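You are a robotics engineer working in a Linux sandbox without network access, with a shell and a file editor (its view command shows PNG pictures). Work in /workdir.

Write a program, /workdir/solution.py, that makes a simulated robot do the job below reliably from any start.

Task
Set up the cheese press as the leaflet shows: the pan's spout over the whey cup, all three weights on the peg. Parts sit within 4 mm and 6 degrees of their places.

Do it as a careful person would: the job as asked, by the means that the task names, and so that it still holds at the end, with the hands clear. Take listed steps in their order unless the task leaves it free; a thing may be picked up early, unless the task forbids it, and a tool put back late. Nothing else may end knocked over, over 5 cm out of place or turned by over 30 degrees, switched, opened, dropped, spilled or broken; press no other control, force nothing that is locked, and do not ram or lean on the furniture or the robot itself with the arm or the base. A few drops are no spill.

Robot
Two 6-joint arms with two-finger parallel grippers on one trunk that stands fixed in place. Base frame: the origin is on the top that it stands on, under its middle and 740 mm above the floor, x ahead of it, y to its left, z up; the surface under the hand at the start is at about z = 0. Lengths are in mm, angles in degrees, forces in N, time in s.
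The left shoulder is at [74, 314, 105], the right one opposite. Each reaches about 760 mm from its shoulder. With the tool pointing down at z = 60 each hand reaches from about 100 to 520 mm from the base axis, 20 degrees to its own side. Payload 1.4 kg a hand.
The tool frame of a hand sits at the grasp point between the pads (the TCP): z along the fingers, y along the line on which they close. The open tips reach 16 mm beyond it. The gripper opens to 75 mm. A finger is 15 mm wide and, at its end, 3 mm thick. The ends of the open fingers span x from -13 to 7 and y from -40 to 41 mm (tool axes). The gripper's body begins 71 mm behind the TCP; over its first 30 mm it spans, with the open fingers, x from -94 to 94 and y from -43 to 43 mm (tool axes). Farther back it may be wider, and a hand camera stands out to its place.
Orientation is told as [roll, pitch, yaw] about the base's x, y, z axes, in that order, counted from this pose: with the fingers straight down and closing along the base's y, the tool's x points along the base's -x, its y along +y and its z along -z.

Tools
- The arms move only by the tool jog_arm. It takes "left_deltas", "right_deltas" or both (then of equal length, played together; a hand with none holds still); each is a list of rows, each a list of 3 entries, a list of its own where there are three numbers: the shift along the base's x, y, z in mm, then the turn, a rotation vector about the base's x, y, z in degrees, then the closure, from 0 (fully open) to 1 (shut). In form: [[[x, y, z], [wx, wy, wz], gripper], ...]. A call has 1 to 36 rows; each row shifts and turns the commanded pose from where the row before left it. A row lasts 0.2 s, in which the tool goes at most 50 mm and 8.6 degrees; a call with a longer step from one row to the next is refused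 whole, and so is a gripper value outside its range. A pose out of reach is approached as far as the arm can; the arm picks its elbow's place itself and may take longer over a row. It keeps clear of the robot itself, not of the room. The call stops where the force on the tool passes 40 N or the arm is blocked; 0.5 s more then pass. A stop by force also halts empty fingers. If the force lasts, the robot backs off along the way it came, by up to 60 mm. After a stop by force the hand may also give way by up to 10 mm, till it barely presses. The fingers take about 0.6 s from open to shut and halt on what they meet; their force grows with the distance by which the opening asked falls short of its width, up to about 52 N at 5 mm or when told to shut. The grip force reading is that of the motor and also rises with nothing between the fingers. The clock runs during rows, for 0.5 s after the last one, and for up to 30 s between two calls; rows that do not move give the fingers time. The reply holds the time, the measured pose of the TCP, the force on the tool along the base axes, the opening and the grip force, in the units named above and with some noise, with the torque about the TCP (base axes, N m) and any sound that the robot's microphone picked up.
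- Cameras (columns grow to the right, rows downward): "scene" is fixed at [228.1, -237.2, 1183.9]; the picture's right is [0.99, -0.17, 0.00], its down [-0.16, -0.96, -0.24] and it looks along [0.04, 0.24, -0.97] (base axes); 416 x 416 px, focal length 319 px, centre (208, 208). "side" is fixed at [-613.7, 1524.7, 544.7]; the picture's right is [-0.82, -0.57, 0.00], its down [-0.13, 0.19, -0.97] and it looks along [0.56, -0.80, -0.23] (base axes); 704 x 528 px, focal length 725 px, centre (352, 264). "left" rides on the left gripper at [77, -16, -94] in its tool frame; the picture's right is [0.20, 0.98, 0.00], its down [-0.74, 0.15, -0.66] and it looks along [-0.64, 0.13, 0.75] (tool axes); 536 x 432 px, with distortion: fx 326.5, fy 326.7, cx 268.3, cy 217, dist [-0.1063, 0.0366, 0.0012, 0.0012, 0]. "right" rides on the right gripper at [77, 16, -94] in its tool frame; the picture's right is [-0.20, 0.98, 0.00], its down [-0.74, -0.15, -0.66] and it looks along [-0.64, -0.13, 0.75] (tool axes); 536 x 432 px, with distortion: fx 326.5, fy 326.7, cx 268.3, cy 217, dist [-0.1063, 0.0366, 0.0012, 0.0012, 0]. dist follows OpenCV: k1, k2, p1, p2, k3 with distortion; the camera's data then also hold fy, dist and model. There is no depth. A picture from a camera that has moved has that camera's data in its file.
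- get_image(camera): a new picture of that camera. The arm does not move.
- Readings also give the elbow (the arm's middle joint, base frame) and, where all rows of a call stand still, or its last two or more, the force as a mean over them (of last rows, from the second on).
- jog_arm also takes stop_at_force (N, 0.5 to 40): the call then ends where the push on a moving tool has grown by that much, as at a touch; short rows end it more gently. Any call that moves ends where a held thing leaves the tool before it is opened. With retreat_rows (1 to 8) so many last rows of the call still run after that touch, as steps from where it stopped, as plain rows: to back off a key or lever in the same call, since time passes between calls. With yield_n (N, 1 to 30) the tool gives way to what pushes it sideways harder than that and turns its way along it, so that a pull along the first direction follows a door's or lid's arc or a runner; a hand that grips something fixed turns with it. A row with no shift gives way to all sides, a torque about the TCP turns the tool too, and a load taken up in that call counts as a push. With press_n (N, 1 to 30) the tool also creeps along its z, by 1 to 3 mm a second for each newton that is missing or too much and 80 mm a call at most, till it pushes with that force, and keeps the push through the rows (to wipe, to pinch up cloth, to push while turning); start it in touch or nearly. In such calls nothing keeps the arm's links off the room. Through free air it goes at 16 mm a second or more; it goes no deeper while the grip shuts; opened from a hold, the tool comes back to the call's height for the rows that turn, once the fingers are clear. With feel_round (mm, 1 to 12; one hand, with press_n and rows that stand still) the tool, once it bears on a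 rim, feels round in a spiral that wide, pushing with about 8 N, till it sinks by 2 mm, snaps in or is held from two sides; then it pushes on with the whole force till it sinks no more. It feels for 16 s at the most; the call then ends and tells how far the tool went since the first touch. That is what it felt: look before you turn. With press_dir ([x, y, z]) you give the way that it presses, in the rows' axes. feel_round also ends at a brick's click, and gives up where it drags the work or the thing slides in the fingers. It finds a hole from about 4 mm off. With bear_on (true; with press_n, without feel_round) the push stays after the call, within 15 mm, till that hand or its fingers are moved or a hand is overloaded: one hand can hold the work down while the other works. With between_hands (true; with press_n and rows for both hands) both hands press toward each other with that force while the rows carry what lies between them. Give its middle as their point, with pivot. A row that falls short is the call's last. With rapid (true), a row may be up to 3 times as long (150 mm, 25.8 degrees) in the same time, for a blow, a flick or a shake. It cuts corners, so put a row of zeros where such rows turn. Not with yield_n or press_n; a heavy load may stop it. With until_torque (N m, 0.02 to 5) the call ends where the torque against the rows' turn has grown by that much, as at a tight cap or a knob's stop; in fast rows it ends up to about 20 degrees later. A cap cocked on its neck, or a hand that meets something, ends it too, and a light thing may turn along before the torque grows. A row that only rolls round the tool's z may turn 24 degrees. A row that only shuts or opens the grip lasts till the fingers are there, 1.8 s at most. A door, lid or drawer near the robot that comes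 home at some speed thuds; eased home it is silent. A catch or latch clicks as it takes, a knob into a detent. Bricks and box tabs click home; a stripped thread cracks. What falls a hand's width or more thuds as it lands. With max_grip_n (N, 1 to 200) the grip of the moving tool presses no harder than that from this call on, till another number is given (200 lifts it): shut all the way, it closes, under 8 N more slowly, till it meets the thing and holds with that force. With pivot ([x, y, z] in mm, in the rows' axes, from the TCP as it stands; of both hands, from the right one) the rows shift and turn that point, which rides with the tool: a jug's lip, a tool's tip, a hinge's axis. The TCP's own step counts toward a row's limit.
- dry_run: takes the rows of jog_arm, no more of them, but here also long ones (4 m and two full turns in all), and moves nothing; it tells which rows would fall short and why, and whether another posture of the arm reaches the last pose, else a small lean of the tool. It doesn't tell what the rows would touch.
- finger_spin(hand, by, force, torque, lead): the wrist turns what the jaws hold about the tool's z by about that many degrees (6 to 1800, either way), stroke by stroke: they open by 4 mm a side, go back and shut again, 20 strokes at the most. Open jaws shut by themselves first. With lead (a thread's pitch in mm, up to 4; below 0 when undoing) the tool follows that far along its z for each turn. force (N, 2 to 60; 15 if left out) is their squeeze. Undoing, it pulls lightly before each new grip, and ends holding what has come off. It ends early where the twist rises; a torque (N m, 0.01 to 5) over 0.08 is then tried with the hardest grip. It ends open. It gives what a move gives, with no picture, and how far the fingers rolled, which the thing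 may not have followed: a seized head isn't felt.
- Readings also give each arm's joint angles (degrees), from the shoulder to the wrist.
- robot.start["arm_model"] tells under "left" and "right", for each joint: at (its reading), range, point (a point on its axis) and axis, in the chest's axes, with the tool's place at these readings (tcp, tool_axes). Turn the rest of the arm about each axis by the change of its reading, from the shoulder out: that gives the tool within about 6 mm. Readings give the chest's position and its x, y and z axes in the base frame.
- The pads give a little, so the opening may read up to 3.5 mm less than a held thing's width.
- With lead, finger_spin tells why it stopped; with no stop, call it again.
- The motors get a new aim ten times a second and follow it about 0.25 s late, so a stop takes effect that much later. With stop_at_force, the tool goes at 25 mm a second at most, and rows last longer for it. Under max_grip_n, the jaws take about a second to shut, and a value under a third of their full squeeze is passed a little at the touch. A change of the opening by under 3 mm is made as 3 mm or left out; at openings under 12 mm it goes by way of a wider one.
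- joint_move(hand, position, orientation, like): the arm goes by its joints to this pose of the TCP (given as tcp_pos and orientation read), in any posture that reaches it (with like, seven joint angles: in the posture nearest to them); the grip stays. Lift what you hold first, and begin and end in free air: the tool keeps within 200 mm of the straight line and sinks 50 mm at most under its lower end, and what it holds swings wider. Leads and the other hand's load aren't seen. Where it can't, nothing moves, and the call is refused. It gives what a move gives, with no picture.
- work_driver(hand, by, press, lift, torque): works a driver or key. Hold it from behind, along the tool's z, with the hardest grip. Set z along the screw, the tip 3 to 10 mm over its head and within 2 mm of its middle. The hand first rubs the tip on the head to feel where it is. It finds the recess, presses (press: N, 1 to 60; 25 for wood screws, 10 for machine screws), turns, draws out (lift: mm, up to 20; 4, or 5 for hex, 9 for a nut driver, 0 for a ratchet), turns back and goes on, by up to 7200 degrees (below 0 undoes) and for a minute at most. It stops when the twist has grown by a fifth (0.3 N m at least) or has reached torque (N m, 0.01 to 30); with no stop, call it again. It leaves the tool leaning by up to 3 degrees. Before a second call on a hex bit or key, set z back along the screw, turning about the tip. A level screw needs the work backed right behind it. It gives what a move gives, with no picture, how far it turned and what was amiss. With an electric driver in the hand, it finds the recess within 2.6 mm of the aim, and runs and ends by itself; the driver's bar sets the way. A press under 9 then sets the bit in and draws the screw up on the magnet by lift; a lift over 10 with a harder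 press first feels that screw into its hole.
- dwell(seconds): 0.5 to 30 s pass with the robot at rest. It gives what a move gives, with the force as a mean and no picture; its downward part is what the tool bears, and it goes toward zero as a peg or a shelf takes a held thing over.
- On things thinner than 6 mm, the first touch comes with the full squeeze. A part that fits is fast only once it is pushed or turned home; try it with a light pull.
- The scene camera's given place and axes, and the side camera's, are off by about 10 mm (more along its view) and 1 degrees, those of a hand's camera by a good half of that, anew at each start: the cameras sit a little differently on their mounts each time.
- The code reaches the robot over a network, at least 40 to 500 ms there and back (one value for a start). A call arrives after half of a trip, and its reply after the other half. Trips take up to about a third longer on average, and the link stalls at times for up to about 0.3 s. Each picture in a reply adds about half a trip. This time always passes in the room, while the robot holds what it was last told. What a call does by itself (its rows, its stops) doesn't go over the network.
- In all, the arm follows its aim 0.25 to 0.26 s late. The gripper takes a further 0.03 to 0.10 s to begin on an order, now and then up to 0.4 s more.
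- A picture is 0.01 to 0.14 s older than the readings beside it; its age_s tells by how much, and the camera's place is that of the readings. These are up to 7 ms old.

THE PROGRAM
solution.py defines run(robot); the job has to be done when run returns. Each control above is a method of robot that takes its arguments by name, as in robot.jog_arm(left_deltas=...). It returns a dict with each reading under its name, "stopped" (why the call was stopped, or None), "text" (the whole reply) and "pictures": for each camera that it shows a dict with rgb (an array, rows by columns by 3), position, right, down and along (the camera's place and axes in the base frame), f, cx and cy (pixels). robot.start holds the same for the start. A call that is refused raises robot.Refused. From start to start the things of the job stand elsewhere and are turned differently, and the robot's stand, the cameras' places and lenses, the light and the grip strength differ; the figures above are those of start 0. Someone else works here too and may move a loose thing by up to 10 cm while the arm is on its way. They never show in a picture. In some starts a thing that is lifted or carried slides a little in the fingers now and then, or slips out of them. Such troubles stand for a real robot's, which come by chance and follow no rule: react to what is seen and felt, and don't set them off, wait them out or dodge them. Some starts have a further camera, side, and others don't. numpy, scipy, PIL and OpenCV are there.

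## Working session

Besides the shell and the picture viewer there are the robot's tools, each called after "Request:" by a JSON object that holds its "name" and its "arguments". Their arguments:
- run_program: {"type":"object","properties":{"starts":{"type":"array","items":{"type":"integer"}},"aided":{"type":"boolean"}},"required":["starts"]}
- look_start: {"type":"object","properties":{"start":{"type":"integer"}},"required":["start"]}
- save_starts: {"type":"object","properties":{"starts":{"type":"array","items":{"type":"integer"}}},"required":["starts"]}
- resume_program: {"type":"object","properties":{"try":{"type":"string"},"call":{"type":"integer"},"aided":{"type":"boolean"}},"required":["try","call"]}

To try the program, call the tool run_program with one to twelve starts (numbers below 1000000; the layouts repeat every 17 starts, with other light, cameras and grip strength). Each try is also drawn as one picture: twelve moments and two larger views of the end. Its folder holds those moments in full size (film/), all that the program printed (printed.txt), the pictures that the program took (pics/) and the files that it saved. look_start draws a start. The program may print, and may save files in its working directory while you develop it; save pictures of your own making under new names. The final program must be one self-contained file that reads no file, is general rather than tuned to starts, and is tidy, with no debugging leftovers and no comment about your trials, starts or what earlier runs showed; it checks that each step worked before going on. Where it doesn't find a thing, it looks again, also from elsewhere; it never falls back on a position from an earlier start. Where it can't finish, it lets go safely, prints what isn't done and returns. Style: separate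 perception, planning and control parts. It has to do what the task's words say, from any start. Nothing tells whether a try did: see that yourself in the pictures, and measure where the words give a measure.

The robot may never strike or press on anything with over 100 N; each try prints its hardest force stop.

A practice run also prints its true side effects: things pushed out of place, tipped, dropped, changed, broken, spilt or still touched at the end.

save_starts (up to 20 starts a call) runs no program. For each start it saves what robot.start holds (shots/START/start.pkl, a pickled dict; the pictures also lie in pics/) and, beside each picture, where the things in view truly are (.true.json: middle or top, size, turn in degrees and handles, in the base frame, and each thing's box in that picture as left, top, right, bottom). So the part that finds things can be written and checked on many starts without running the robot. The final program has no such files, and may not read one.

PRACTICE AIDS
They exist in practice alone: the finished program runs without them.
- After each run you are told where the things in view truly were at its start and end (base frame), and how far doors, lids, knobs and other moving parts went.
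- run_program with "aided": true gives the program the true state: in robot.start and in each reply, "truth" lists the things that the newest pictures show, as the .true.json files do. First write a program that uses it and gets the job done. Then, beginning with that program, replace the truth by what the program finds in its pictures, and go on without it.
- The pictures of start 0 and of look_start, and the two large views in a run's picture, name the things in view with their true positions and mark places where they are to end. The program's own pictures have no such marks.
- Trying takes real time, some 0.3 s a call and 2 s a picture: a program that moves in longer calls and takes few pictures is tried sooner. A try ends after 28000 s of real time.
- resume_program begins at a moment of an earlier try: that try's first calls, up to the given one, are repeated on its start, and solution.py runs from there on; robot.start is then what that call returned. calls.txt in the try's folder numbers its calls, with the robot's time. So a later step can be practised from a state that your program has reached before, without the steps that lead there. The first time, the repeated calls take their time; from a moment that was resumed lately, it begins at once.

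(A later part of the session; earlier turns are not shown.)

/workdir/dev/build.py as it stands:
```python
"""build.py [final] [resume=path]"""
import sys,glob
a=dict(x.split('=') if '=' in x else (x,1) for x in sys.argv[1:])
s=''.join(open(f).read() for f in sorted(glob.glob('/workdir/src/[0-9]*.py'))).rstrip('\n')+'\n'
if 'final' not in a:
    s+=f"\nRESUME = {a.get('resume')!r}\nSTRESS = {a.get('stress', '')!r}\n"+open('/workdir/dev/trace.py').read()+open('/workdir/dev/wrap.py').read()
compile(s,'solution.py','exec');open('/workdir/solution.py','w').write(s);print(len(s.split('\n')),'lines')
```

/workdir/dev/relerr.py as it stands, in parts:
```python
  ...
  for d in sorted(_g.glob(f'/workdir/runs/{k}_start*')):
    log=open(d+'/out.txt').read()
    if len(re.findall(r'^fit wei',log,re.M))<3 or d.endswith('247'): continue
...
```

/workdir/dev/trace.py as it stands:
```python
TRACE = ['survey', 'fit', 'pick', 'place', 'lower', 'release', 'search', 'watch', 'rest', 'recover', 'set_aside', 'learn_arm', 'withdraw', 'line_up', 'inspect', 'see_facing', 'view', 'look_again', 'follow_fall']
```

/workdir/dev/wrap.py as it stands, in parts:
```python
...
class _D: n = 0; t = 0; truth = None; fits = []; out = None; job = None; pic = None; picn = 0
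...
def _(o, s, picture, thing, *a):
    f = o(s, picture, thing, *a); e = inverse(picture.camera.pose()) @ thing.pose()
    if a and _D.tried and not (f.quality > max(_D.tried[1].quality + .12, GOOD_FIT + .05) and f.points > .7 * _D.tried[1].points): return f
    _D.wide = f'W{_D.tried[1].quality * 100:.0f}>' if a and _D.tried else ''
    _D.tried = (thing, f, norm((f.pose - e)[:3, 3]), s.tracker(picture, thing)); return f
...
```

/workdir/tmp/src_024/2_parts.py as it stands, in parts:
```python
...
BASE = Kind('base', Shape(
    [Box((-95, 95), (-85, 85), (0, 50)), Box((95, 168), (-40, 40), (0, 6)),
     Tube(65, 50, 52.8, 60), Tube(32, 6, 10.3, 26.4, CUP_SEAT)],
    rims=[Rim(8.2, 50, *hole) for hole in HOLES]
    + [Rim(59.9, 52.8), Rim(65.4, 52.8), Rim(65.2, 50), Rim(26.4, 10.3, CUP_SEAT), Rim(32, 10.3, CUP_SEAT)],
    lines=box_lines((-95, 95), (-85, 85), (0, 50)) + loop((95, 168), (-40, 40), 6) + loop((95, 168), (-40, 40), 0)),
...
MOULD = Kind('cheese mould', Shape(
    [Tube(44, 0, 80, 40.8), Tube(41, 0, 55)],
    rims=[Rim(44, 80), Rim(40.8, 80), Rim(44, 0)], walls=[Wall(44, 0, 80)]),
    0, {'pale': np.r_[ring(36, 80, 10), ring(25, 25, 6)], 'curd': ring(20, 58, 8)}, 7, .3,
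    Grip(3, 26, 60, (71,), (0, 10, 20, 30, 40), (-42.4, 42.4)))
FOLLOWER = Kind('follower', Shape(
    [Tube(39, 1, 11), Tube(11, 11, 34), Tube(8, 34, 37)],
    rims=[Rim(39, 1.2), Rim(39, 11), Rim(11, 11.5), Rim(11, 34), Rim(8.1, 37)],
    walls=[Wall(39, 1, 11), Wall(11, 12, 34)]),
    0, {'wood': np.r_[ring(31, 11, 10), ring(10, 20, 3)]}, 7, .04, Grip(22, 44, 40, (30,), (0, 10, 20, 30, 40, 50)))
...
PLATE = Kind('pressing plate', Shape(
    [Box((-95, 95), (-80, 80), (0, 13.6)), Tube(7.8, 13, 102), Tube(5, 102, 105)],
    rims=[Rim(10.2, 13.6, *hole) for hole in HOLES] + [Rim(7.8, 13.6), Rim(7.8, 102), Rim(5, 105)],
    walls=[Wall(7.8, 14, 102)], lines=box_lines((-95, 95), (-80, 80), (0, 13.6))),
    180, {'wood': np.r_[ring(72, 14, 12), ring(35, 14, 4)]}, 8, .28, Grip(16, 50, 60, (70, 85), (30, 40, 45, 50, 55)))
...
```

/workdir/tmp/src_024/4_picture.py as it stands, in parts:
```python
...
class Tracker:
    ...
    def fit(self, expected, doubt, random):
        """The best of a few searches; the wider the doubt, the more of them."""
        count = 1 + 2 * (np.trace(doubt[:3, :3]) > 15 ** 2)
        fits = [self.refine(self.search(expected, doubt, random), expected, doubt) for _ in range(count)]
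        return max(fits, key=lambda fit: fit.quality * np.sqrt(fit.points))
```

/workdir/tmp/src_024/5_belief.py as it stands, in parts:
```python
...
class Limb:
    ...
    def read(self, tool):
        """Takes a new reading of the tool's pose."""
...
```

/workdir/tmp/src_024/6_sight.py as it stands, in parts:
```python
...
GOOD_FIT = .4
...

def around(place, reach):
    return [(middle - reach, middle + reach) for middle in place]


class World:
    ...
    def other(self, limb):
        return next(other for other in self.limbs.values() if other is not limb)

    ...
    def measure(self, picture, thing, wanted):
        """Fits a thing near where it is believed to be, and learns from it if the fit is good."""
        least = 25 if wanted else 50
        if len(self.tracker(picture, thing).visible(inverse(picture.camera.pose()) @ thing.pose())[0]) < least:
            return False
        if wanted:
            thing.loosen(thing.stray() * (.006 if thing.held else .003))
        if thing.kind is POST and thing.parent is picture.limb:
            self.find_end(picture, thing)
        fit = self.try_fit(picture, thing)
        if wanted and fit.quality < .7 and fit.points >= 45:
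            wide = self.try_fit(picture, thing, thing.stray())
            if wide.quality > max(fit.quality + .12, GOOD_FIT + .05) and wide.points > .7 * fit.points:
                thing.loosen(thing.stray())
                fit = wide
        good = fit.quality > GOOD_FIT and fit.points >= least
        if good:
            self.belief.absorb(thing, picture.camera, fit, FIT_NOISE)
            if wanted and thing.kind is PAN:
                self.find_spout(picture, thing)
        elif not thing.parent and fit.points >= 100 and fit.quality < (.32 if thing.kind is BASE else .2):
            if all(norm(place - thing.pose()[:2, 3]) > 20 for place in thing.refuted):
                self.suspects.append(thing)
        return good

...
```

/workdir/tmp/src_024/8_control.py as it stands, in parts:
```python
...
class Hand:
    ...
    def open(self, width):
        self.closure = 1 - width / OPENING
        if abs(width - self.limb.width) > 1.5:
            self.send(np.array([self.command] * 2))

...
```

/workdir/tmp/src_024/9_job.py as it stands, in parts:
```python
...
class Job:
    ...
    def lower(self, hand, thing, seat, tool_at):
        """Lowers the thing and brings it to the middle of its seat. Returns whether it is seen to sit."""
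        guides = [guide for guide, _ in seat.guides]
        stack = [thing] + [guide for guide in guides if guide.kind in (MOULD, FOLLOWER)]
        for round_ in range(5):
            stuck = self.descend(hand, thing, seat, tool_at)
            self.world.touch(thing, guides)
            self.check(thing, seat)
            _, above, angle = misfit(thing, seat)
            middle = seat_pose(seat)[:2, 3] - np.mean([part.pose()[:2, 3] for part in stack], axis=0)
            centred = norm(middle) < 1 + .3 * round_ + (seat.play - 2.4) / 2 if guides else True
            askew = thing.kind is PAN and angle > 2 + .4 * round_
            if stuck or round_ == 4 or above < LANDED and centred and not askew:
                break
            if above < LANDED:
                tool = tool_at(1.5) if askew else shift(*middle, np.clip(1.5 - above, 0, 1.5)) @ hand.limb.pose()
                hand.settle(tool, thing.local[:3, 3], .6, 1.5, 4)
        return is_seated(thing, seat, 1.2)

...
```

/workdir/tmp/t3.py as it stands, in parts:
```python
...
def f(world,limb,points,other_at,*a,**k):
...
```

View /workdir/tmp/a.png

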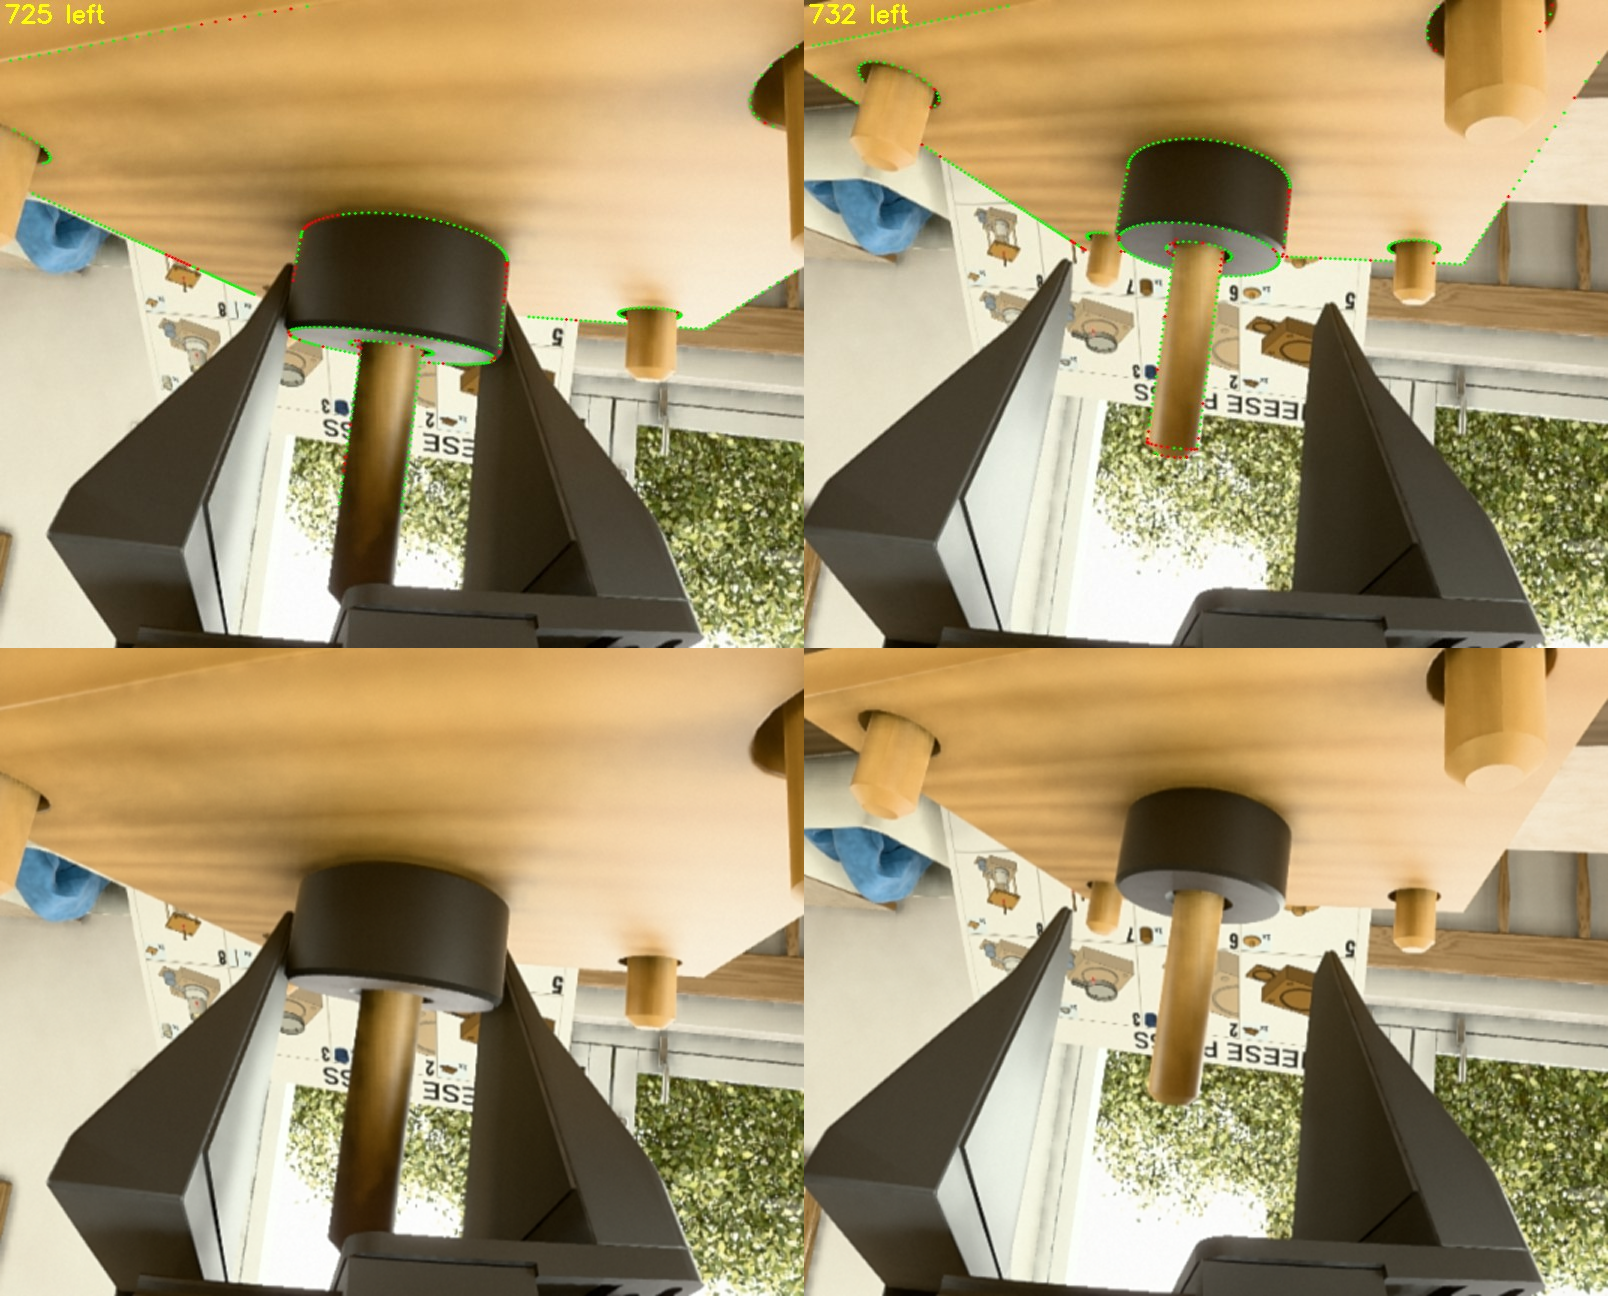

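```bash
cd /workdir && for d in runs/0{17,18,19,21,22,23,24}_start*; do grep -H -E ' ! ' $d/out.txt | grep -v -E 'stops so far|fall short|stopped in row [0-9]+ of [0-9]+: (the )?force' | cut -c1-210 | sed 's/runs\///; s/\/out.txt//' | head -3; done | head -50; echo; grep -h '^TROUBLE' runs/0{18,19,21,22,23,24}_start*/out.txt | sed -E 's/ @.*//; s/[0-9]+/N/g' | sort | uniq -c | sort -rn | head -30
```

```text
018_start122:  #40 ! stopped in row 7 (right hand): the held thing left the tool; the commanded pose is now the measured one ['stopped in row 7 (right hand): the held thing left the tool; the comma
018_start122:  #259 ! stopped in row 6 (left hand): the held thing left the tool; the commanded pose is now the measured one ['stopped in row 6 (left hand): the held thing left the tool; the comman
018_start122:  #748 ! stopped in row 5 (left hand): the held thing left the tool; the commanded pose is now the measured one ['stopped in row 5 (left hand): the held thing left the tool; the comman
018_start123:  #672 ! stopped in row 7 (left hand): the held thing left the tool; the commanded pose is now the measured one ['stopped in row 7 (left hand): the held thing left the tool; the comman
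019_start208:  #476 ! stopped in row 3 (left hand): the held thing left the tool; the commanded pose is now the measured one ['stopped in row 3 (left hand): the held thing left the tool; the comman
019_start211:  #349 ! stopped in row 10 (left hand): the held thing left the tool; the commanded pose is now the measured one ['stopped in row 10 (left hand): the held thing left the tool; the comm
019_start213:  #337 ! stopped in row 3 (left hand): the held thing left the tool; the commanded pose is now the measured one ['stopped in row 3 (left hand): the held thing left the tool; the comman
021_start217:  #652 ! stopped in row 6 (left hand): the held thing left the tool; the commanded pose is now the measured one []
021_start226:  #794 ! stopped in row 7 (left hand): the held thing left the tool; the commanded pose is now the measured one []
023_start238:  #144 ! stopped in row 5 (left hand): the held thing left the tool; the commanded pose is now the measured one []
024_start244:  #90 ! stopped in row 5 (left hand): the held thing left the tool; the commanded pose is now the measured one []
024_start245:  #89 ! stopped in row 5 (right hand): the held thing left the tool; the commanded pose is now the measured one []

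     37 TROUBLE in rest: OutOfReach('no place to rest')
     24 TROUBLE in line_up: Missing('the base was not in sight')
     17 TROUBLE in place: OutOfReach('no route')
     16 TROUBLE in pick: Stopped('injected slip')
     15 TROUBLE in place: Trouble('the weight lies badly in the hand')
      6 TROUBLE in pick: Stopped('the left arm stopped: stopped in row N (left hand): the held thing left the tool; the commanded pose is now the measured one')
      5 TROUBLE in place: Trouble('the pusher block would not go in')
      4 TROUBLE in place: Stopped('the left arm stopped: stopped in row N (left hand): the held thing left the tool; the commanded pose is now the measured one')
      4 TROUBLE in pick: Missing('the whey cup was not in sight')
      4 TROUBLE in fit: Trouble('the guide post is not in its place: no place to rest')
      3 TROUBLE in pick: Trouble('the guide post slid through the fingers')
      3 TROUBLE in lower: Missing('the base was not in sight')
      2 TROUBLE in rest: OutOfReach('no route')
      2 TROUBLE in place: Trouble('the guide post would not go in')
      2 TROUBLE in place: Trouble('the cheese mould lies badly in the hand')
      2 TROUBLE in pick: Stopped('the right arm stopped: stopped in row N (right hand): the held thing left the tool; the commanded pose is now the measured one')
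      2 TROUBLE in pick: Missing('the follower was not in sight')
      2 TROUBLE in pick: Missing('the drip pan was not in sight')
      2 TROUBLE in fit: Trouble('the weight is not in its place: no route')
      1 TROUBLE in see_facing: Missing('the drip pan was not in sight')
      1 TROUBLE in search: NotFound('the weight was not found')
      1 TROUBLE in search: NotFound('the base was not found')
      1 TROUBLE in release: Missing('the guide post was not in sight')
      1 TROUBLE in place: Trouble('the follower lies badly in the hand')
      1 TROUBLE in place: Stopped('the right arm stopped: stopped in row N (right hand): the held thing left the tool; the commanded pose is now the measured one')
      1 TROUBLE in pick: Stopped('the left arm stopped: stopped in row N (left hand): the force on the tool passed its limit at N N (the readings are from after the stop); the commanded pose is now the measured one')
      1 TROUBLE in pick: Missing('the pusher block was not in sight')
      1 TROUBLE in pick: Missing('the cheese mould was not in sight')
      1 TROUBLE in line_up: Stopped('the left arm stopped: stopped in row N (left hand): the held thing left the tool; the commanded pose is now the measured one')
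      1 TROUBLE in line_up: Stopped('the left arm is held up')
```

```bash
cd /workdir && for d in 018_start122 018_start123 019_start208 019_start211 019_start213 021_start217 021_start226 023_start238 024_start244 024_start245; do echo "== $d"; grep -B7 -A9 'held thing left.*\[' runs/$d/out.txt | grep -v -E '^(TROUBLE|rest|watch|recover)' | grep -E '^[a-z]| ! | find |shut|mv' | cut -c1-110 | awk '/ ! /{print "   SLIP";next} /mv/{m=$0;next} {if(m!="")print m; m=""; print}' | head -24; done 2>&1 | head -120
```

```text
== 018_start122
  #37 t77 mv r v12 n4 d32 to[ 180 -381   38] off[ 0.9  0.3 -0.2] 0.3deg F[-1  0  1] 
  #38 shut r (14,) -> w54.1 f13.6
   SLIP
  #40 t82 mv r v12 n4 d38 to[ 181 -381   75] off[ 0.2 -0.2  1.1] 0.2deg F[ 2 -1 -1] 
search cup #42 t85
  #46 t92 mv r v40 n1 d230 to[  81 -540  209] off[-2.7  0.3 -0.6] 0.3deg F[ 1  2 -3] 
  #47 find cup True [ 185.1 -380.     6.8] [2,1,2|10/14]
pick cup #47 t92
  #256 t322 mv l v12 n1 d4 to[271 -24  72] off[-0.2  0.2 -0.3] 0.1deg F[0 0 1] 
  #257 shut l (60,) -> w4.7 f54.8
   SLIP
  #259 t325 mv l v12 n4 d38 to[271 -26 110] off[ 2.1 -0.4  0.4] 0.4deg F[ 0  0 -1] 
search mou #261 t328
  #265 t338 mv r v40 n1 d242 to[  81 -540  209] off[-1.6 -0.6 -4.8] 1.4deg F[ 1  2 -1] 
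  #266 find mou True [242.8 -54.5   7. ] [-1,4,7|2/0]
pick mou #266 t338
  #743 t826 mv l v12 n1 d6 to[319 578 117] off[-0.9  0.1 -2.2] 0.3deg F[ 2  2 -2] 
place pla #744 t826
   SLIP
  #748 t833 mv l v26 n3 d394 to[364 228 290] off[-27.6 296.5 -79. ] 4.4deg F[ 0  0 -1] 
search pla #750 t835
  #754 t843 mv r v40 n1 d247 to[  81 -540  209] off[ 5.2  0.8 -2.3] 0.4deg F[ 1  3 -2] 
  #755 find pla True [329.2 549.    7.9] [-9,5,-1|0/0]
pick pla #755 t843
== 018_start123
  #669 t747 mv l v12 n1 d2 to[466 297  26] off[0.3 0.9 0. ] 0.5deg F[0 1 1] 
  #670 shut l (60,) -> w55.2 f56.3
   SLIP
  #672 t751 mv l v12 n4 d38 to[466 298  64] off[ 9.1 -0.7 16.6] 3.1deg F[-1 -1 -1] 
search wei #674 t754
  #678 t765 mv r v40 n1 d626 to[-106 -538  200] off[ 1.4 -5.2 -0.1] 0.6deg F[1 0 0] 
  #679 find wei True [465.5 297.    7.1] [9,-11,-1|1/0]
pick wei #679 t765
== 019_start208
   SLIP
  #476 t582 mv l v12 n3 d22 to[437 180 222] off[ -2.2  -5.  -17.7] 4.2deg F[ 1  0 -2] 
search pos #478 t585
search pos #478 t585
== 019_start211
  #343 t512 mv l v12 n4 d38 to[503 385 200] off[-0.3  0.6 -1.3] 0.1deg F[-5 -1 -4] 
  #346 shut l (30,) -> w14.7 f26.3
place pos #347 t519
   SLIP
  #349 t527 mv l v26 n3 d470 to[193  34 223] off[182.1 200.2  29.3] 41.7deg F[0 0 0] 
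search pos #351 t530
search pos #351 t530
== 019_start213
  #332 shut l (30,) -> w13.4 f30.3
place pos #333 t397
   SLIP
  #337 t404 mv l v26 n2 d367 to[394 124 223] off[106.  321.5 -14.8] 44.7deg F[0 0 0] 
search pos #339 t406
search pos #339 t406
== 021_start217
  #649 t735 mv l v12 n4 d32 to[447 421  30] off[-1.3  0.8 -0.3] 0.3deg F[-3 -1  0] 
  #650 shut l (60,) -> w54.6 f52.2
   SLIP
  #652 t739 mv l v12 n4 d38 to[448 422  69] off[14.7  4.1 18.8] 4.4deg F[ 1  1 -2] 
follow_fall wei #653 t740
search wei #654 t742
  #658 t753 mv r v40 n1 d643 to[-106 -538  200] off[-2.1 -2.4  2.5] 1.5deg F[2 1 1] 
  #659 find wei True [444.2 422.2   7. ] [3,4,-1|2/0]
== 021_start226
  #791 t934 mv l v12 n1 d2 to[364 354  30] off[-1.4 -0.6 -0.5] 0.4deg F[-2 -1 -2] 
  #792 shut l (60,) -> w53.9 f55.1
   SLIP
  #794 t938 mv l v12 n4 d38 to[363 353  68] off[13.7  1.  16.1] 4.2deg F[-2  0  0] 
follow_fall wei #795 t939
search wei #796 t941
  #800 t953 mv r v40 n1 d684 to[-106 -538  200] off[ 2.3  1.  -4.1] 0.4deg F[ 1  0 -1] 
  #801 find wei True [365.  354.6   7.1] [-3,-2,-1|2/0]
== 023_start238
  #137 shut l (60,) -> w3.1 f52.4
  #141 t190 mv l v12 n1 d8 to[ 222 -194   67] off[ 0.2 -1.8  1.2] 0.5deg F[-1  2 -4] 
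place pan #142 t190
   SLIP
  #144 t193 mv l v26 n2 d290 to[289  85  94] off[ -44.9 -233.2    5.8] 90.5deg F[-1  1  0] 
follow_fall pan #145 t194
search pan #146 t196
  #150 t207 mv r v40 n1 d400 to[-106 -538  200] off[ 1.8  4.3 -1.2] 1.3deg F[ 1  2 -1] 
  #151 find pan True [ 268.1 -167.7    6.5] [-0,-5,1|0/4]
== 024_start244
  #87 t151 mv l v12 n1 d3 to[ 233 -200   36] off[ 1.  -3.3  5.3] 0.7deg F[0 1 0] 
  #88 shut l (60,) -> w2.0 f50.1
   SLIP
  #90 t155 mv l v12 n4 d38 to[ 234 -204   81] off[ -0.1  -1.3 -10.5] 0.4deg F[0 2 0] 
follow_fall pan #91 t156
search pan #92 t158
  #96 t170 mv r v40 n1 d403 to[-106 -538  200] off[0.8 6.  0.2] 1.1deg F[ 1  0 -2] 
  #97 find pan True [ 182.5 -239.9    6.6] [0,2,-1|1/7]
== 024_start245
  #84 t143 mv r v12 n4 d38 to[ 300 -288   70] off[-1.  -1.1 -2. ] 0.1deg F[-1  1 -4] 
place pan #85 t143
   SLIP
  #89 t151 mv r v26 n2 d345 to[291  56  93] off[  34.5 -278.3   19.7] 10.5deg F[1 0 0] 
follow_fall pan #90 t153
search pan #91 t154
  #95 t165 mv r v40 n2 d542 to[-106 -538  200] off[-1.4  1.  -2.5] 1.0deg F[ 2  1 -2] 
  #96 find pan True [ 284.5 -241.1    6.6] [-3,-3,0|2/6]
```

```bash
cd /workdir && python3 - <<'E'
import cv2,numpy as np,glob
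d='runs/025_start1001/pics/'
a=cv2.imread(d+'000_scene.png');print(sorted(glob.glob(d+'000*')))
a=cv2.resize(a[60:260,200:400],None,fx=4,fy=4,interpolation=cv2.INTER_CUBIC)
s=cv2.imread(d+'000_side.png')
cv2.imwrite('tmp/a.png',cv2.resize(cv2.imread(d+'000_scene.png'),None,fx=2.2,fy=2.2,interpolation=cv2.INTER_CUBIC))
E
cat runs/025_start1001/printed.txt
```

```text
['runs/025_start1001/pics/000_left.json', 'runs/025_start1001/pics/000_left.png', 'runs/025_start1001/pics/000_right.json', 'runs/025_start1001/pics/000_right.png', 'runs/025_start1001/pics/000_scene.json', 'runs/025_start1001/pics/000_scene.png', 'runs/025_start1001/pics/000_side.json', 'runs/025_start1001/pics/000_side.png']
The cheese press is set up.
```

Request:
{"name": "look_start", "arguments": {"start": 1001}}

```text
time_s: 0.0
left_tcp_pos: [235.7, 498.4, 115.2]
left_orientation: [0.2, 0.9, -0.2]
left_ft_force: [-0.4, -1.1, -0.1]
left_ft_torque: [0.02, 0.02, 0.04]
left_grip_width: 74.9
left_finger_force: 0.1
left_joint angles: [-41.6, 5.6, 0.0, 101.1, 73.8, 90.8, -41.9]
left_elbow: [94.0, 330.9, 367.9]
right_tcp_pos: [399.5, -295.2, 120.9]
right_orientation: [0.6, 1.0, -0.2]
right_ft_force: [-0.3, 0.0, -0.7]
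right_ft_torque: [0.02, 0.03, -0.04]
right_grip_width: 74.9
right_finger_force: 0.1
right_joint angles: [0.5, 26.1, 0.0, 73.5, 81.4, 89.4, 0.6]
right_elbow: [196.1, -299.1, 342.0]
chest position: [0.1, 0.0, 105.0]
chest axes: [[1.0, 0.0, 0.0], [0.0, 1.0, 0.0], [0.0, 0.0, 1.0]]
pictures: runs/026_start1001/pics/000_scene.png, runs/026_start1001/pics/000_right.png, runs/026_start1001/pics/000_left.png, runs/026_start1001/pics/000_side.png
```

View /workdir/runs/026_start1001/pics/000_scene.png

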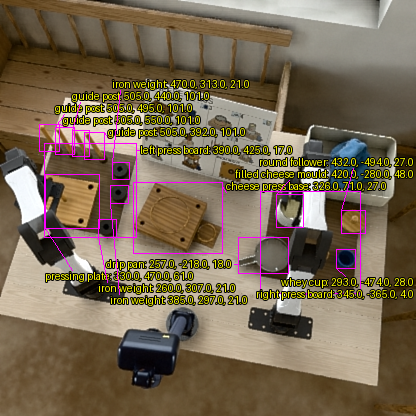

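View /workdir/tmp/a.png

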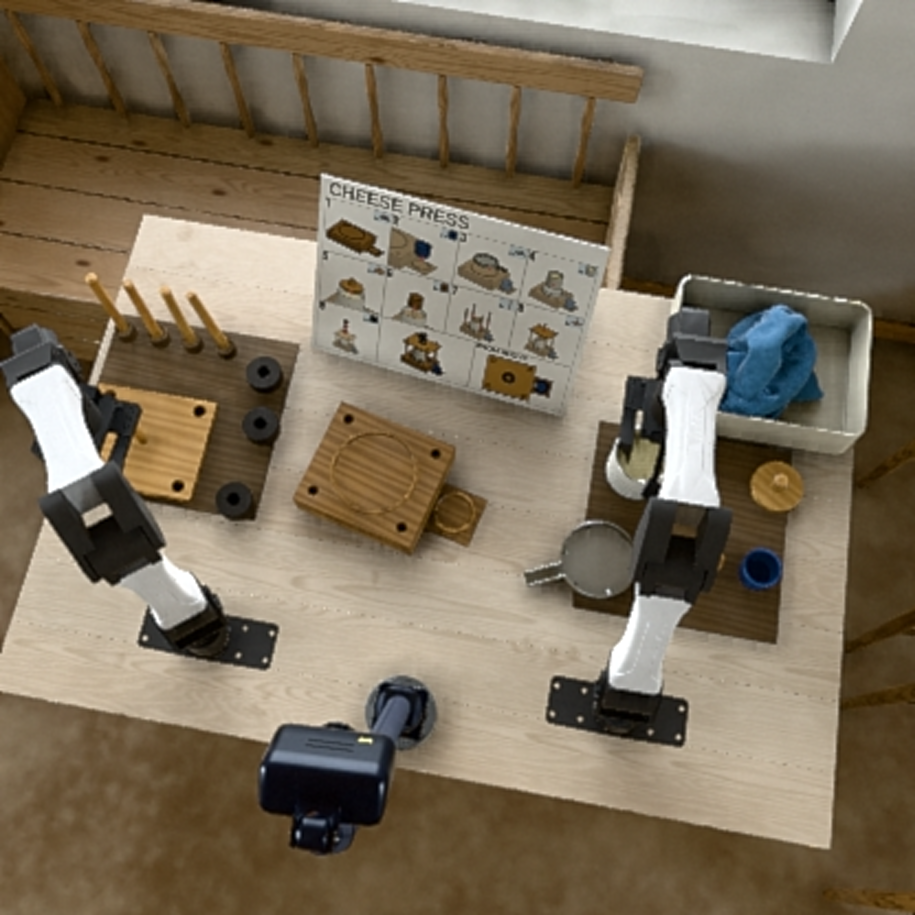

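```bash
cd /workdir && cat dev/ed.py && python3 - <<'E'
import re
def sub(f,a,b):
    s=open(f).read();assert s.count(a)==1,(f,a,s.count(a));open(f,'w').write(s.replace(a,b))
import glob
S=lambda n:glob.glob(f'/workdir/src/{n}_*.py')[0]
sub(S(6),"""            if wide.quality > max(fit.quality + .12, GOOD_FIT + .05) and wide.points > .7 * fit.points:
                thing.loosen""","""            if outdoes(wide, fit, 30 if thing.kind is BASE else 0):
                thing.loosen""")
sub(S(6),"""def around(place, reach):""","""def outdoes(fit, other, lead):
    \"\"\"Whether a fit is plainly the better one, and matches at least so many more edge points.\"\"\"
    better = fit.quality > max(other.quality + .12, GOOD_FIT + .05) and fit.points > .7 * other.points
    return better and (fit.quality - other.quality) * fit.points > lead


def around(place, reach):""")
sub(S(9),"if guide.kind in (MOULD, FOLLOWER)]","if guide.kind in (MOULD, FOLLOWER, PLATE)]")
sub('/workdir/dev/wrap.py',"not (f.quality > max(_D.tried[1].quality + .12, GOOD_FIT + .05) and f.points > .7 * _D.tried[1].points)","not outdoes(f, _D.tried[1], 30 * (thing.kind is BASE))")
E
cat src/7_*.py | sed -n 1,300p
```

```text
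def sub(p,*pairs):
    s=open(p).read()
    for a,b in pairs:
        assert s.count(a)==1,(p,a,s.count(a))
        s=s.replace(a,b)
    open(p,'w').write(s)
def cut(p,a,b,new):
    s=open(p).read();i=s.index(a);j=s.index(b,i) if b else len(s);open(p,'w').write(s[:i]+new+s[j:])
# ======================================================================================
# Planning: grasps, viewpoints and routes, all in the arms' true joint angles
# ======================================================================================

BOARD = 8
FAR = 60
APPROACH = 65
RETREAT = 45
HOVER = 11
ARMS_APART = 40
PARKED = 125

# Zones to keep out of: the far side of the table with the leaflet and the basin, and the robot's own stand.
LEAFLET = Shape([Hull([(x, y, z) for x, z in ((508, 0), (760, 0), (640, 270), (760, 270)) for y in (-300, 300)])])
BASIN = Shape([Box((497, 760), (-660, -180), (0, 90))])
POLE = Shape([Tube(50, 0, 900)])
COLUMNS = [Shape([Tube(50, 0, 150, x=60, y=y), Box((20, 100), (y - 105, y + 105), (0, 20))]) for y in (300, -300)]


class Trouble(Exception):
    """A step can't go on as it was planned."""


class OutOfReach(Trouble):
    """A move was not begun, as the arm would not get there."""


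def carry_balls(poses, balls):
    centres = carry(poses, balls[:, :3])
    return np.concatenate([centres, np.broadcast_to(balls[:, 3:], centres.shape[:-1] + (1,))], -1)


def shape_gap(shape, pose, balls):
    """The least distance of each set of balls from a shape, up to FAR."""
    local = carry(inverse(pose), balls[..., :3])
    beyond = np.maximum(np.abs(local - shape.middle) - shape.half, 0)
    near = (beyond ** 2).sum(-1) < (FAR + balls[..., 3]) ** 2
    gaps = np.full(near.shape, float(FAR))
    gaps[near] = shape.distance(local[near]) - balls[..., 3][near]
    return gaps.min(-1)


def arm_balls(limb, joints, width):
    """The balls of the gripper (fingers first) and those of the links, at each of the joint angles."""
    links = limb.kinematics.links(joints)
    gripper = carry_balls(links[-1], np.r_[finger_balls(width), palm_balls(limb.camera.local)])
    return gripper, np.concatenate([carry_balls(links[i], balls) for i, balls in LINK_BALLS], -2), links


class Space:
    """The room as one arm finds it: with its load, with or without the other arm.

    While a thing's place is not known, the floor is raised to that thing's height.
    """

    def __init__(self, world, limb, width=None, ignore=(), loaded=True, other_at=None):
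        self.limb, self.solve = limb, limb.kinematics.solve
        self.width = limb.width if width is None else width
        self.held = world.held_by(limb) if loaded else None
        self.obstacles = [(shape, np.eye(4)) for shape in (LEAFLET, BASIN, POLE)]
        self.obstacles += [(thing.shape, thing.pose()) for thing in world.located()
                           if thing not in ignore and thing.parent is not limb]
        astray = [thing for thing in world.things if thing.in_doubt or not thing.located]
        self.floor = max([2 * thing.shape.half[2] + BOARD for thing in astray], default=0)
        self.others = None
        if other_at is not None:
            other = world.other(limb)
            gripper, links, _ = arm_balls(other, np.reshape(other_at, (-1, 6)), other.width)
            self.others = np.concatenate([gripper[:, ::3], links], 1).reshape(-1, 4)

    def leeway(self, joints):
        """How far the joints are from their stops."""
        readings = joints - self.limb.errors[0]
        return np.nan_to_num(np.minimum(readings - JOINT_LOW, JOINT_HIGH - readings).min(-1), nan=-99)

    def gaps(self, joints):
        """The least distance to each obstacle, at each of the joint angles."""
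        hand, arm, links = arm_balls(self.limb, joints, self.width)
        lows = hand[..., 2] - hand[..., 3] - BOARD * (np.arange(hand.shape[1]) >= FINGER_BALLS)
        if self.held:
            load = carry_balls(links[-1] @ self.held.local, self.held.shape.balls())
            hand, lows = np.concatenate([hand, load], 1), np.c_[lows, load[..., 2] - load[..., 3]]
        whole = np.concatenate([hand, arm], 1)
        upper_arm = LINK_SOLIDS[0][1].distance(carry(inverse(links[1]), hand[..., :3])) - hand[..., 3]
        gaps = [lows.min(1) - self.floor, upper_arm.min(1) - 8]
        gaps += [shape_gap(column, np.eye(4), hand) - 8 for column in COLUMNS]
        gaps += [shape_gap(shape, pose, whole) for shape, pose in self.obstacles]
        if self.others is not None:
            distance, index = KDTree(self.others[:, :3]).query(whole[..., :3], distance_upper_bound=190)
            gaps.append((distance - np.r_[self.others[:, 3], 0][index] - whole[..., 3] - ARMS_APART).min(1))
        return np.minimum(np.array(gaps).T, FAR)

    def rate(self, stations, least=1.5, comfort=20):
        """How good each column of tool poses is for the arm; minus infinity where it won't do."""
        joints = self.solve(stations)
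        leeway, value = self.leeway(joints).min(0), np.full(stations.shape[1], -np.inf)
        able = leeway > 3
        if able.any():
            joints = joints[:, able]
            gaps = np.min([self.gaps(station) for station in joints], axis=0)
            crowding = (np.maximum(1 - gaps / comfort, 0) ** 2).sum(1)
            twisting = ((joints[0, :, 4] - 90) / 70) ** 2 + (joints[0, :, 5] / 170) ** 2
            stretching = np.maximum(1 - (joints[..., 2].min(0) - JOINT_LOW[2]) / 25, 0)
            worth = np.minimum(leeway[able], 10) / 10 - crowding - twisting - stretching
            value[able] = np.where(gaps.min(1) > least, worth, -np.inf)
        return value


def hand_pose(place, heading, lean):
    """The tool facing a heading, its fingers leaning forward from straight down."""
    return frame(place) @ turn('z', heading) @ turn('y', -np.asarray(lean)) @ FINGERS_DOWN


def beside_shoulder(limb, swing, grasp=None):
    """A pose of rest, facing away from the shoulder, with any load upright. The swing counts outward."""
    heading, back = swing * limb.kinematics.side, np.interp(swing, (60, PARKED), (0, 1))
    spoke = frame(limb.kinematics.shoulder * (1, 1, 0)) @ turn('z', heading)
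    if grasp is None:
        return spoke @ hand_pose((210 + 80 * back, 0, 215 - 15 * back), 0, 25 - 10 * back)
    upright = turn('z', 90 - bearing(grasp[:3, 1])) @ grasp
    return spoke @ frame((300, 0, 110 + grasp[2, 3]), upright[:3, :3])


def grasps_of(kind, limb):
    """Tool poses in the part's frame, by manner of grip and by heading, and their worth."""
    grip = kind.grip
    height, lean, aside = mesh(grip.heights, grip.leans, grip.aside).T
    grasps = turn('z', grip.headings) @ hand_pose(np.c_[0 * aside, aside, height], 0, lean)[:, None]
    way_in = grasps @ shift(z=-np.array([0, 15, 30]))[:, None, None]
    finger_gap, palm_gap = (shape_gap(kind.shape, np.eye(4), carry_balls(way_in, balls)).min(0)
                            for balls in (finger_balls(grip.opening), palm_balls(limb.camera.local)))
    worth = -(.004 * lean + .002 * (height - grip.heights[0]))[:, None] - np.maximum(1 - palm_gap / 14, 0)
    worth[(finger_gap <= 0) | (palm_gap <= 6)] = -np.inf
    usable = np.isfinite(worth).any(1)
    return grasps[usable], worth[usable]


def rate_picks(world, limb, thing, pose, grasps, lift):
    """How well each grasp takes the thing from a pose; grasps like one that has failed count less."""
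    tools = pose @ grasps.reshape(-1, 4, 4)
    stations = np.array([tools, tools @ shift(z=-APPROACH / 2), tools @ shift(z=-APPROACH), shift(z=lift) @ tools])
    space = Space(world, limb, thing.kind.grip.opening, [thing], loaded=False)
    values = space.rate(stations)
    for tool in thing.spoilt:
        values -= 1.5 * np.exp(-(norm((tools - tool) * (60, 60, 60, 1), axis=(1, 2)) / 40) ** 2)
    return values.reshape(grasps.shape[:-2])


def standoff(goal, entry):
    """The height over its goal to which a thing is carried before it is lined up."""
    return max(entry + HOVER + 4, 68 - goal[2, 3])


def rate_places(world, limb, thing, goal, grasps, entry, least=1.5):
    """How well each grasp lowers the thing on to its goal and draws back from it."""
    flat = grasps.reshape(-1, 4, 4)
    stations = [goal @ shift(z=height) @ flat for height in (0, entry / 2, standoff(goal, entry))]
    stations = np.array(stations + [goal @ flat @ shift(z=-RETREAT)])
    space = Space(world, limb, release_width(thing.kind), [thing], loaded=False)
    return space.rate(stations, least).reshape(grasps.shape[:-2])


def release_width(kind):
    return min(kind.grip.width + 16, OPENING)


def pair_up(kind, picks, places):
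    """The worth of each grasp at the pick, given the best way in which it can be put down."""
    if kind.period == 0:
        places = places.max(1, keepdims=True)
    elif kind.period == 180:
        places = np.maximum(places, np.roll(places, places.shape[1] // 2, 1))
    return picks + places


Move = namedtuple('Move', 'value limb grasp goal entry')
Load = namedtuple('Load', 'shape local')
Ways = namedtuple('Ways', 'grasps worth picks places')


def plan_move(world, thing, lift, goal, entry, favour=None):
    """The best arm and grasp to take a thing to its goal, or to a stopover from which it gets there."""
    kind, pose, arms = thing.kind, thing.pose(), {}
    for limb in world.limbs.values():
        grasps, worth = grasps_of(kind, limb)
        picks = rate_picks(world, limb, thing, pose, grasps, lift) + worth
        if limb is favour:
            away = (pose @ grasps @ shift(z=-APPROACH) - limb.pose()) * (60, 60, 60, 1)
            picks -= norm(away, axis=(2, 3)) / 150 - .5
        arms[limb] = Ways(grasps, worth, picks, rate_places(world, limb, thing, goal, grasps, entry))

    def moves_of(limb, places, goal, entry):
        """The best move for each manner of grip, best first."""
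        values = pair_up(kind, arms[limb].picks, places)
        return ranked(Move(row.max(), limb, grasps[row.argmax()], goal, entry)
                      for grasps, row in zip(arms[limb].grasps, values))

    def first_open(moves):
        return next((move for move in ranked(moves)[:5]
                     if can_carry(world, thing, move, shift(z=lift) @ pose @ move.grasp)), None)

    direct = [move for limb, ways in arms.items() for move in moves_of(limb, ways.places, goal, entry)[:3]]
    best = first_open(direct)
    if best and best.value > -1:
        return best
    takers = [limb for limb, ways in arms.items() if np.isfinite(ways.picks).any()]
    finishers = {limb: ways for limb, ways in arms.items() if np.isfinite(ways.places).any()}
    relays = []
    for stop in stopovers(world, thing) if takers and finishers else ():
        onward = max(pair_up(kind, rate_picks(world, limb, thing, stop, ways.grasps, lift) + ways.worth,
                             ways.places).max() for limb, ways in finishers.items())
        for limb in takers if onward - 1.2 > (best.value if best else -np.inf) else ():
            places = rate_places(world, limb, thing, stop, arms[limb].grasps, BOARD)
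            relays += [move._replace(value=min(move.value, onward) - 1.2)
                       for move in moves_of(limb, places, stop, BOARD)[:1]]
    moves = ranked(filter(None, (best, first_open(relays)))) or ranked(direct + relays)
    if not moves:
        raise Trouble(f'no grasp takes the {kind.name} to its place')
    return moves[0]


def ranked(moves):
    return sorted((move for move in moves if np.isfinite(move.value)), key=lambda move: -move.value)


def can_carry(world, thing, move, start):
    """Whether a route leads from the start, a pose of the tool, to over the move's goal."""
    space = Space(world, move.limb, thing.kind.grip.width, [thing], loaded=False)
    space.held = Load(thing.shape, inverse(move.grasp))
    try:
        turned = plan_placing(world, move.limb, thing, move.grasp, move.goal, move.entry)
        end = move.goal @ shift(z=standoff(move.goal, move.entry)) @ turned @ move.grasp
        plan_route(space, *space.solve(np.array([start, end])), world.random)
    except Trouble:
        return False
    return True


def stopovers(world, thing):
    """Poses at which the thing can be set down to be gripped anew: on the bare table, or where others stood."""
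    if thing.kind is POST:
        return []
    turns = turn('z', np.arange(0, thing.kind.period or 1, 45))
    obstacles = [(other.shape, other.pose()) for other in world.located() if other is not thing]
    obstacles += [(shape, np.eye(4)) for shape in [LEAFLET, BASIN, POLE] + COLUMNS]

    def choose(places, count):
        poses = (frame(places)[:, None] @ turns).reshape(-1, 4, 4)
        balls, chosen = carry_balls(poses, thing.shape.balls()), []
        room = np.min([shape_gap(shape, pose, balls) for shape, pose in obstacles], axis=0)
        overhang = KDTree(places[:, :2]).query(balls[..., :2])[0].max(1)
        for i in np.argsort(overhang - room + norm(poses[:, :2, 3] - (280, 0), axis=1) / 10):
            apart = (norm((poses[i] - pose) * (100, 100, 0, 1)) > 60 for pose in chosen)
            if len(chosen) < count and room[i] > 20 and all(apart):
                chosen.append(poses[i])
        return chosen

    vacated = np.array([place for place, radius in world.vacated if radius >= thing.shape.half[1]])
    return [pose for places in (world.bare_places, vacated) if len(places)
            for pose in choose(places, 6 + 2 * len(turns))]


def plan_placing(world, limb, thing, grasp, goal, entry):
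    """The turn of the thing on its goal, as far as the part allows one, that suits the arm best."""
    turns = turn('z', np.arange(0, 360, thing.kind.period or 5))
    values = rate_places(world, limb, thing, goal, turns @ grasp, entry, -1.5)
    if not np.isfinite(values.max()):
        raise Trouble(f'the {thing.kind.name} lies badly in the hand')
    return turns[values.argmax()]


def plan_stopover(world, thing):
    """A good place to put the held thing down, or else where it was taken from."""
    limb, grasp = thing.parent, inverse(thing.local)
    grasps = turn('z', np.arange(0, 360, thing.kind.period or 10)) @ grasp
    moves = ranked(Move(rate_places(world, limb, thing, stop, grasps, BOARD, -1.5).max() + world.random.uniform(0, 1.5),
                        limb, grasp, stop, BOARD) for stop in stopovers(world, thing))
    return next((move.goal for move in moves[:8] if can_carry(world, thing, move, limb.pose())), thing.home)


def plan_rest(world, limb, swings):
    """Joint angles beside the shoulder at which the arm is clear; earlier swings are preferred."""
    space = Space(world, limb, other_at=world.other(limb).joints())
    poses = np.array([beside_shoulder(limb, swing, space.held and inverse(space.held.local)) for swing in swings])
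    poses = shift(z=max(space.floor - 135, 0)) @ poses
    values = space.rate(poses[None], 10, 50) - .1 * np.arange(len(poses))
    if not np.isfinite(values.max()):
        raise OutOfReach('no place to rest')
    return space.solve(poses[values.argmax()])


def spread(doubt):
    """The greatest standard deviation sideways."""
    return np.sqrt(np.linalg.eigvalsh(doubt[:2, :2])[-1])


def plan_views(world, limb, points, other_at, least=25, unlike=(), distance=230, doubt=None, steep=.45):
    """Joint angles, best first, from which the hand's camera sees the points.

    Views are preferred that are steep enough (a sine), unlike earlier ones, and across the doubt about a place.
```

```bash
cd /workdir && python3 dev/build.py && python3 dev/lint.py
```

```text
2482 lines
unused local _true k
unused def _
unused def _
unused def _
unused def _
unused def _
unused def _
unused def _
unused def _
unused def _
unused def _
unused def _
unused def _
unused def _
unused def _
unused import sys
unused import json
unused import io
unused def _
unused def _
unused def persistent_id
unused local persistent_id s
unused def persistent_load
line 2278 211
line 2304 230
line 2328 144
line 2338 154
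line 2375 154
line 2382 266
line 2386 219
line 2387 154
line 2391 132
line 2411 151
line 2429 151
line 2433 166
line 2437 201
line 2461 164
line 2466 142
line 2477 270
[(1698, 'def open(self, width):'), (1881, 'self.hands[limb].open(OPENING)'), (2269, "print(f'Stopped: {trouble}.')"), (2272, "print('Not in place:', ', '.join(thing.kind.name for thing, _ in job.t"), (2274, "print('The cheese press is set up.')"), (2282, 'import os, sys, time, pickle, traceback, json, io'), (2288, 'class _D: n = 0; t = 0; truth = None; fits = []; out = None; job = Non'), (2290, 'print(*a, file=_D.out, flush=True)'), (2299, "_D.truth = rep.pop('truth', None) or (None if name == 'get_image' else"), (2304, "extra = [l for l in rep['text'].split('\\n') if l and not l.startswith("), (2312, "c = [t for t in _D.truth or [] if _NAMES.get(t['name']) is thing.kind]"), (2338, "cv2.imwrite(f'raw/{_D.n:03d}.png', p.raw[..., ::-1]); _snap(f'raw/{_D."), (2370, "tr = [t['yaw'] for t in _D.truth or [] if t['name'] == 'drip pan']"), (2402, "h = s.hands[limb]; _log('STRESS drop', _short(thing)); h.open(min(75, "), (2439, 'class _P(pickle.Pickler):'), (2448, 'class _U(pickle.Unpickler):'), (2454, "with open(path, 'wb') as f: _P(f).dump(x)"), (2456, "u = _U(open(path, 'rb')); u.robot = robot; return u.load()"), (2459, "_D.out = open('out.txt', 'w'); t0 = time.time()"), (2462, "r = _Robot(robot); _D.last = robot.start; _D.truth = robot.start.pop('"), (2469, "_log(traceback.format_exc() if not isinstance(e, Trouble) else 'GAVE U"), (2471, "_flush(); tr = robot.get_image(camera='scene').get('truth')"), (2480, "pickle.dump(_D.sends, open('sends.pkl', 'wb'))")]
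```

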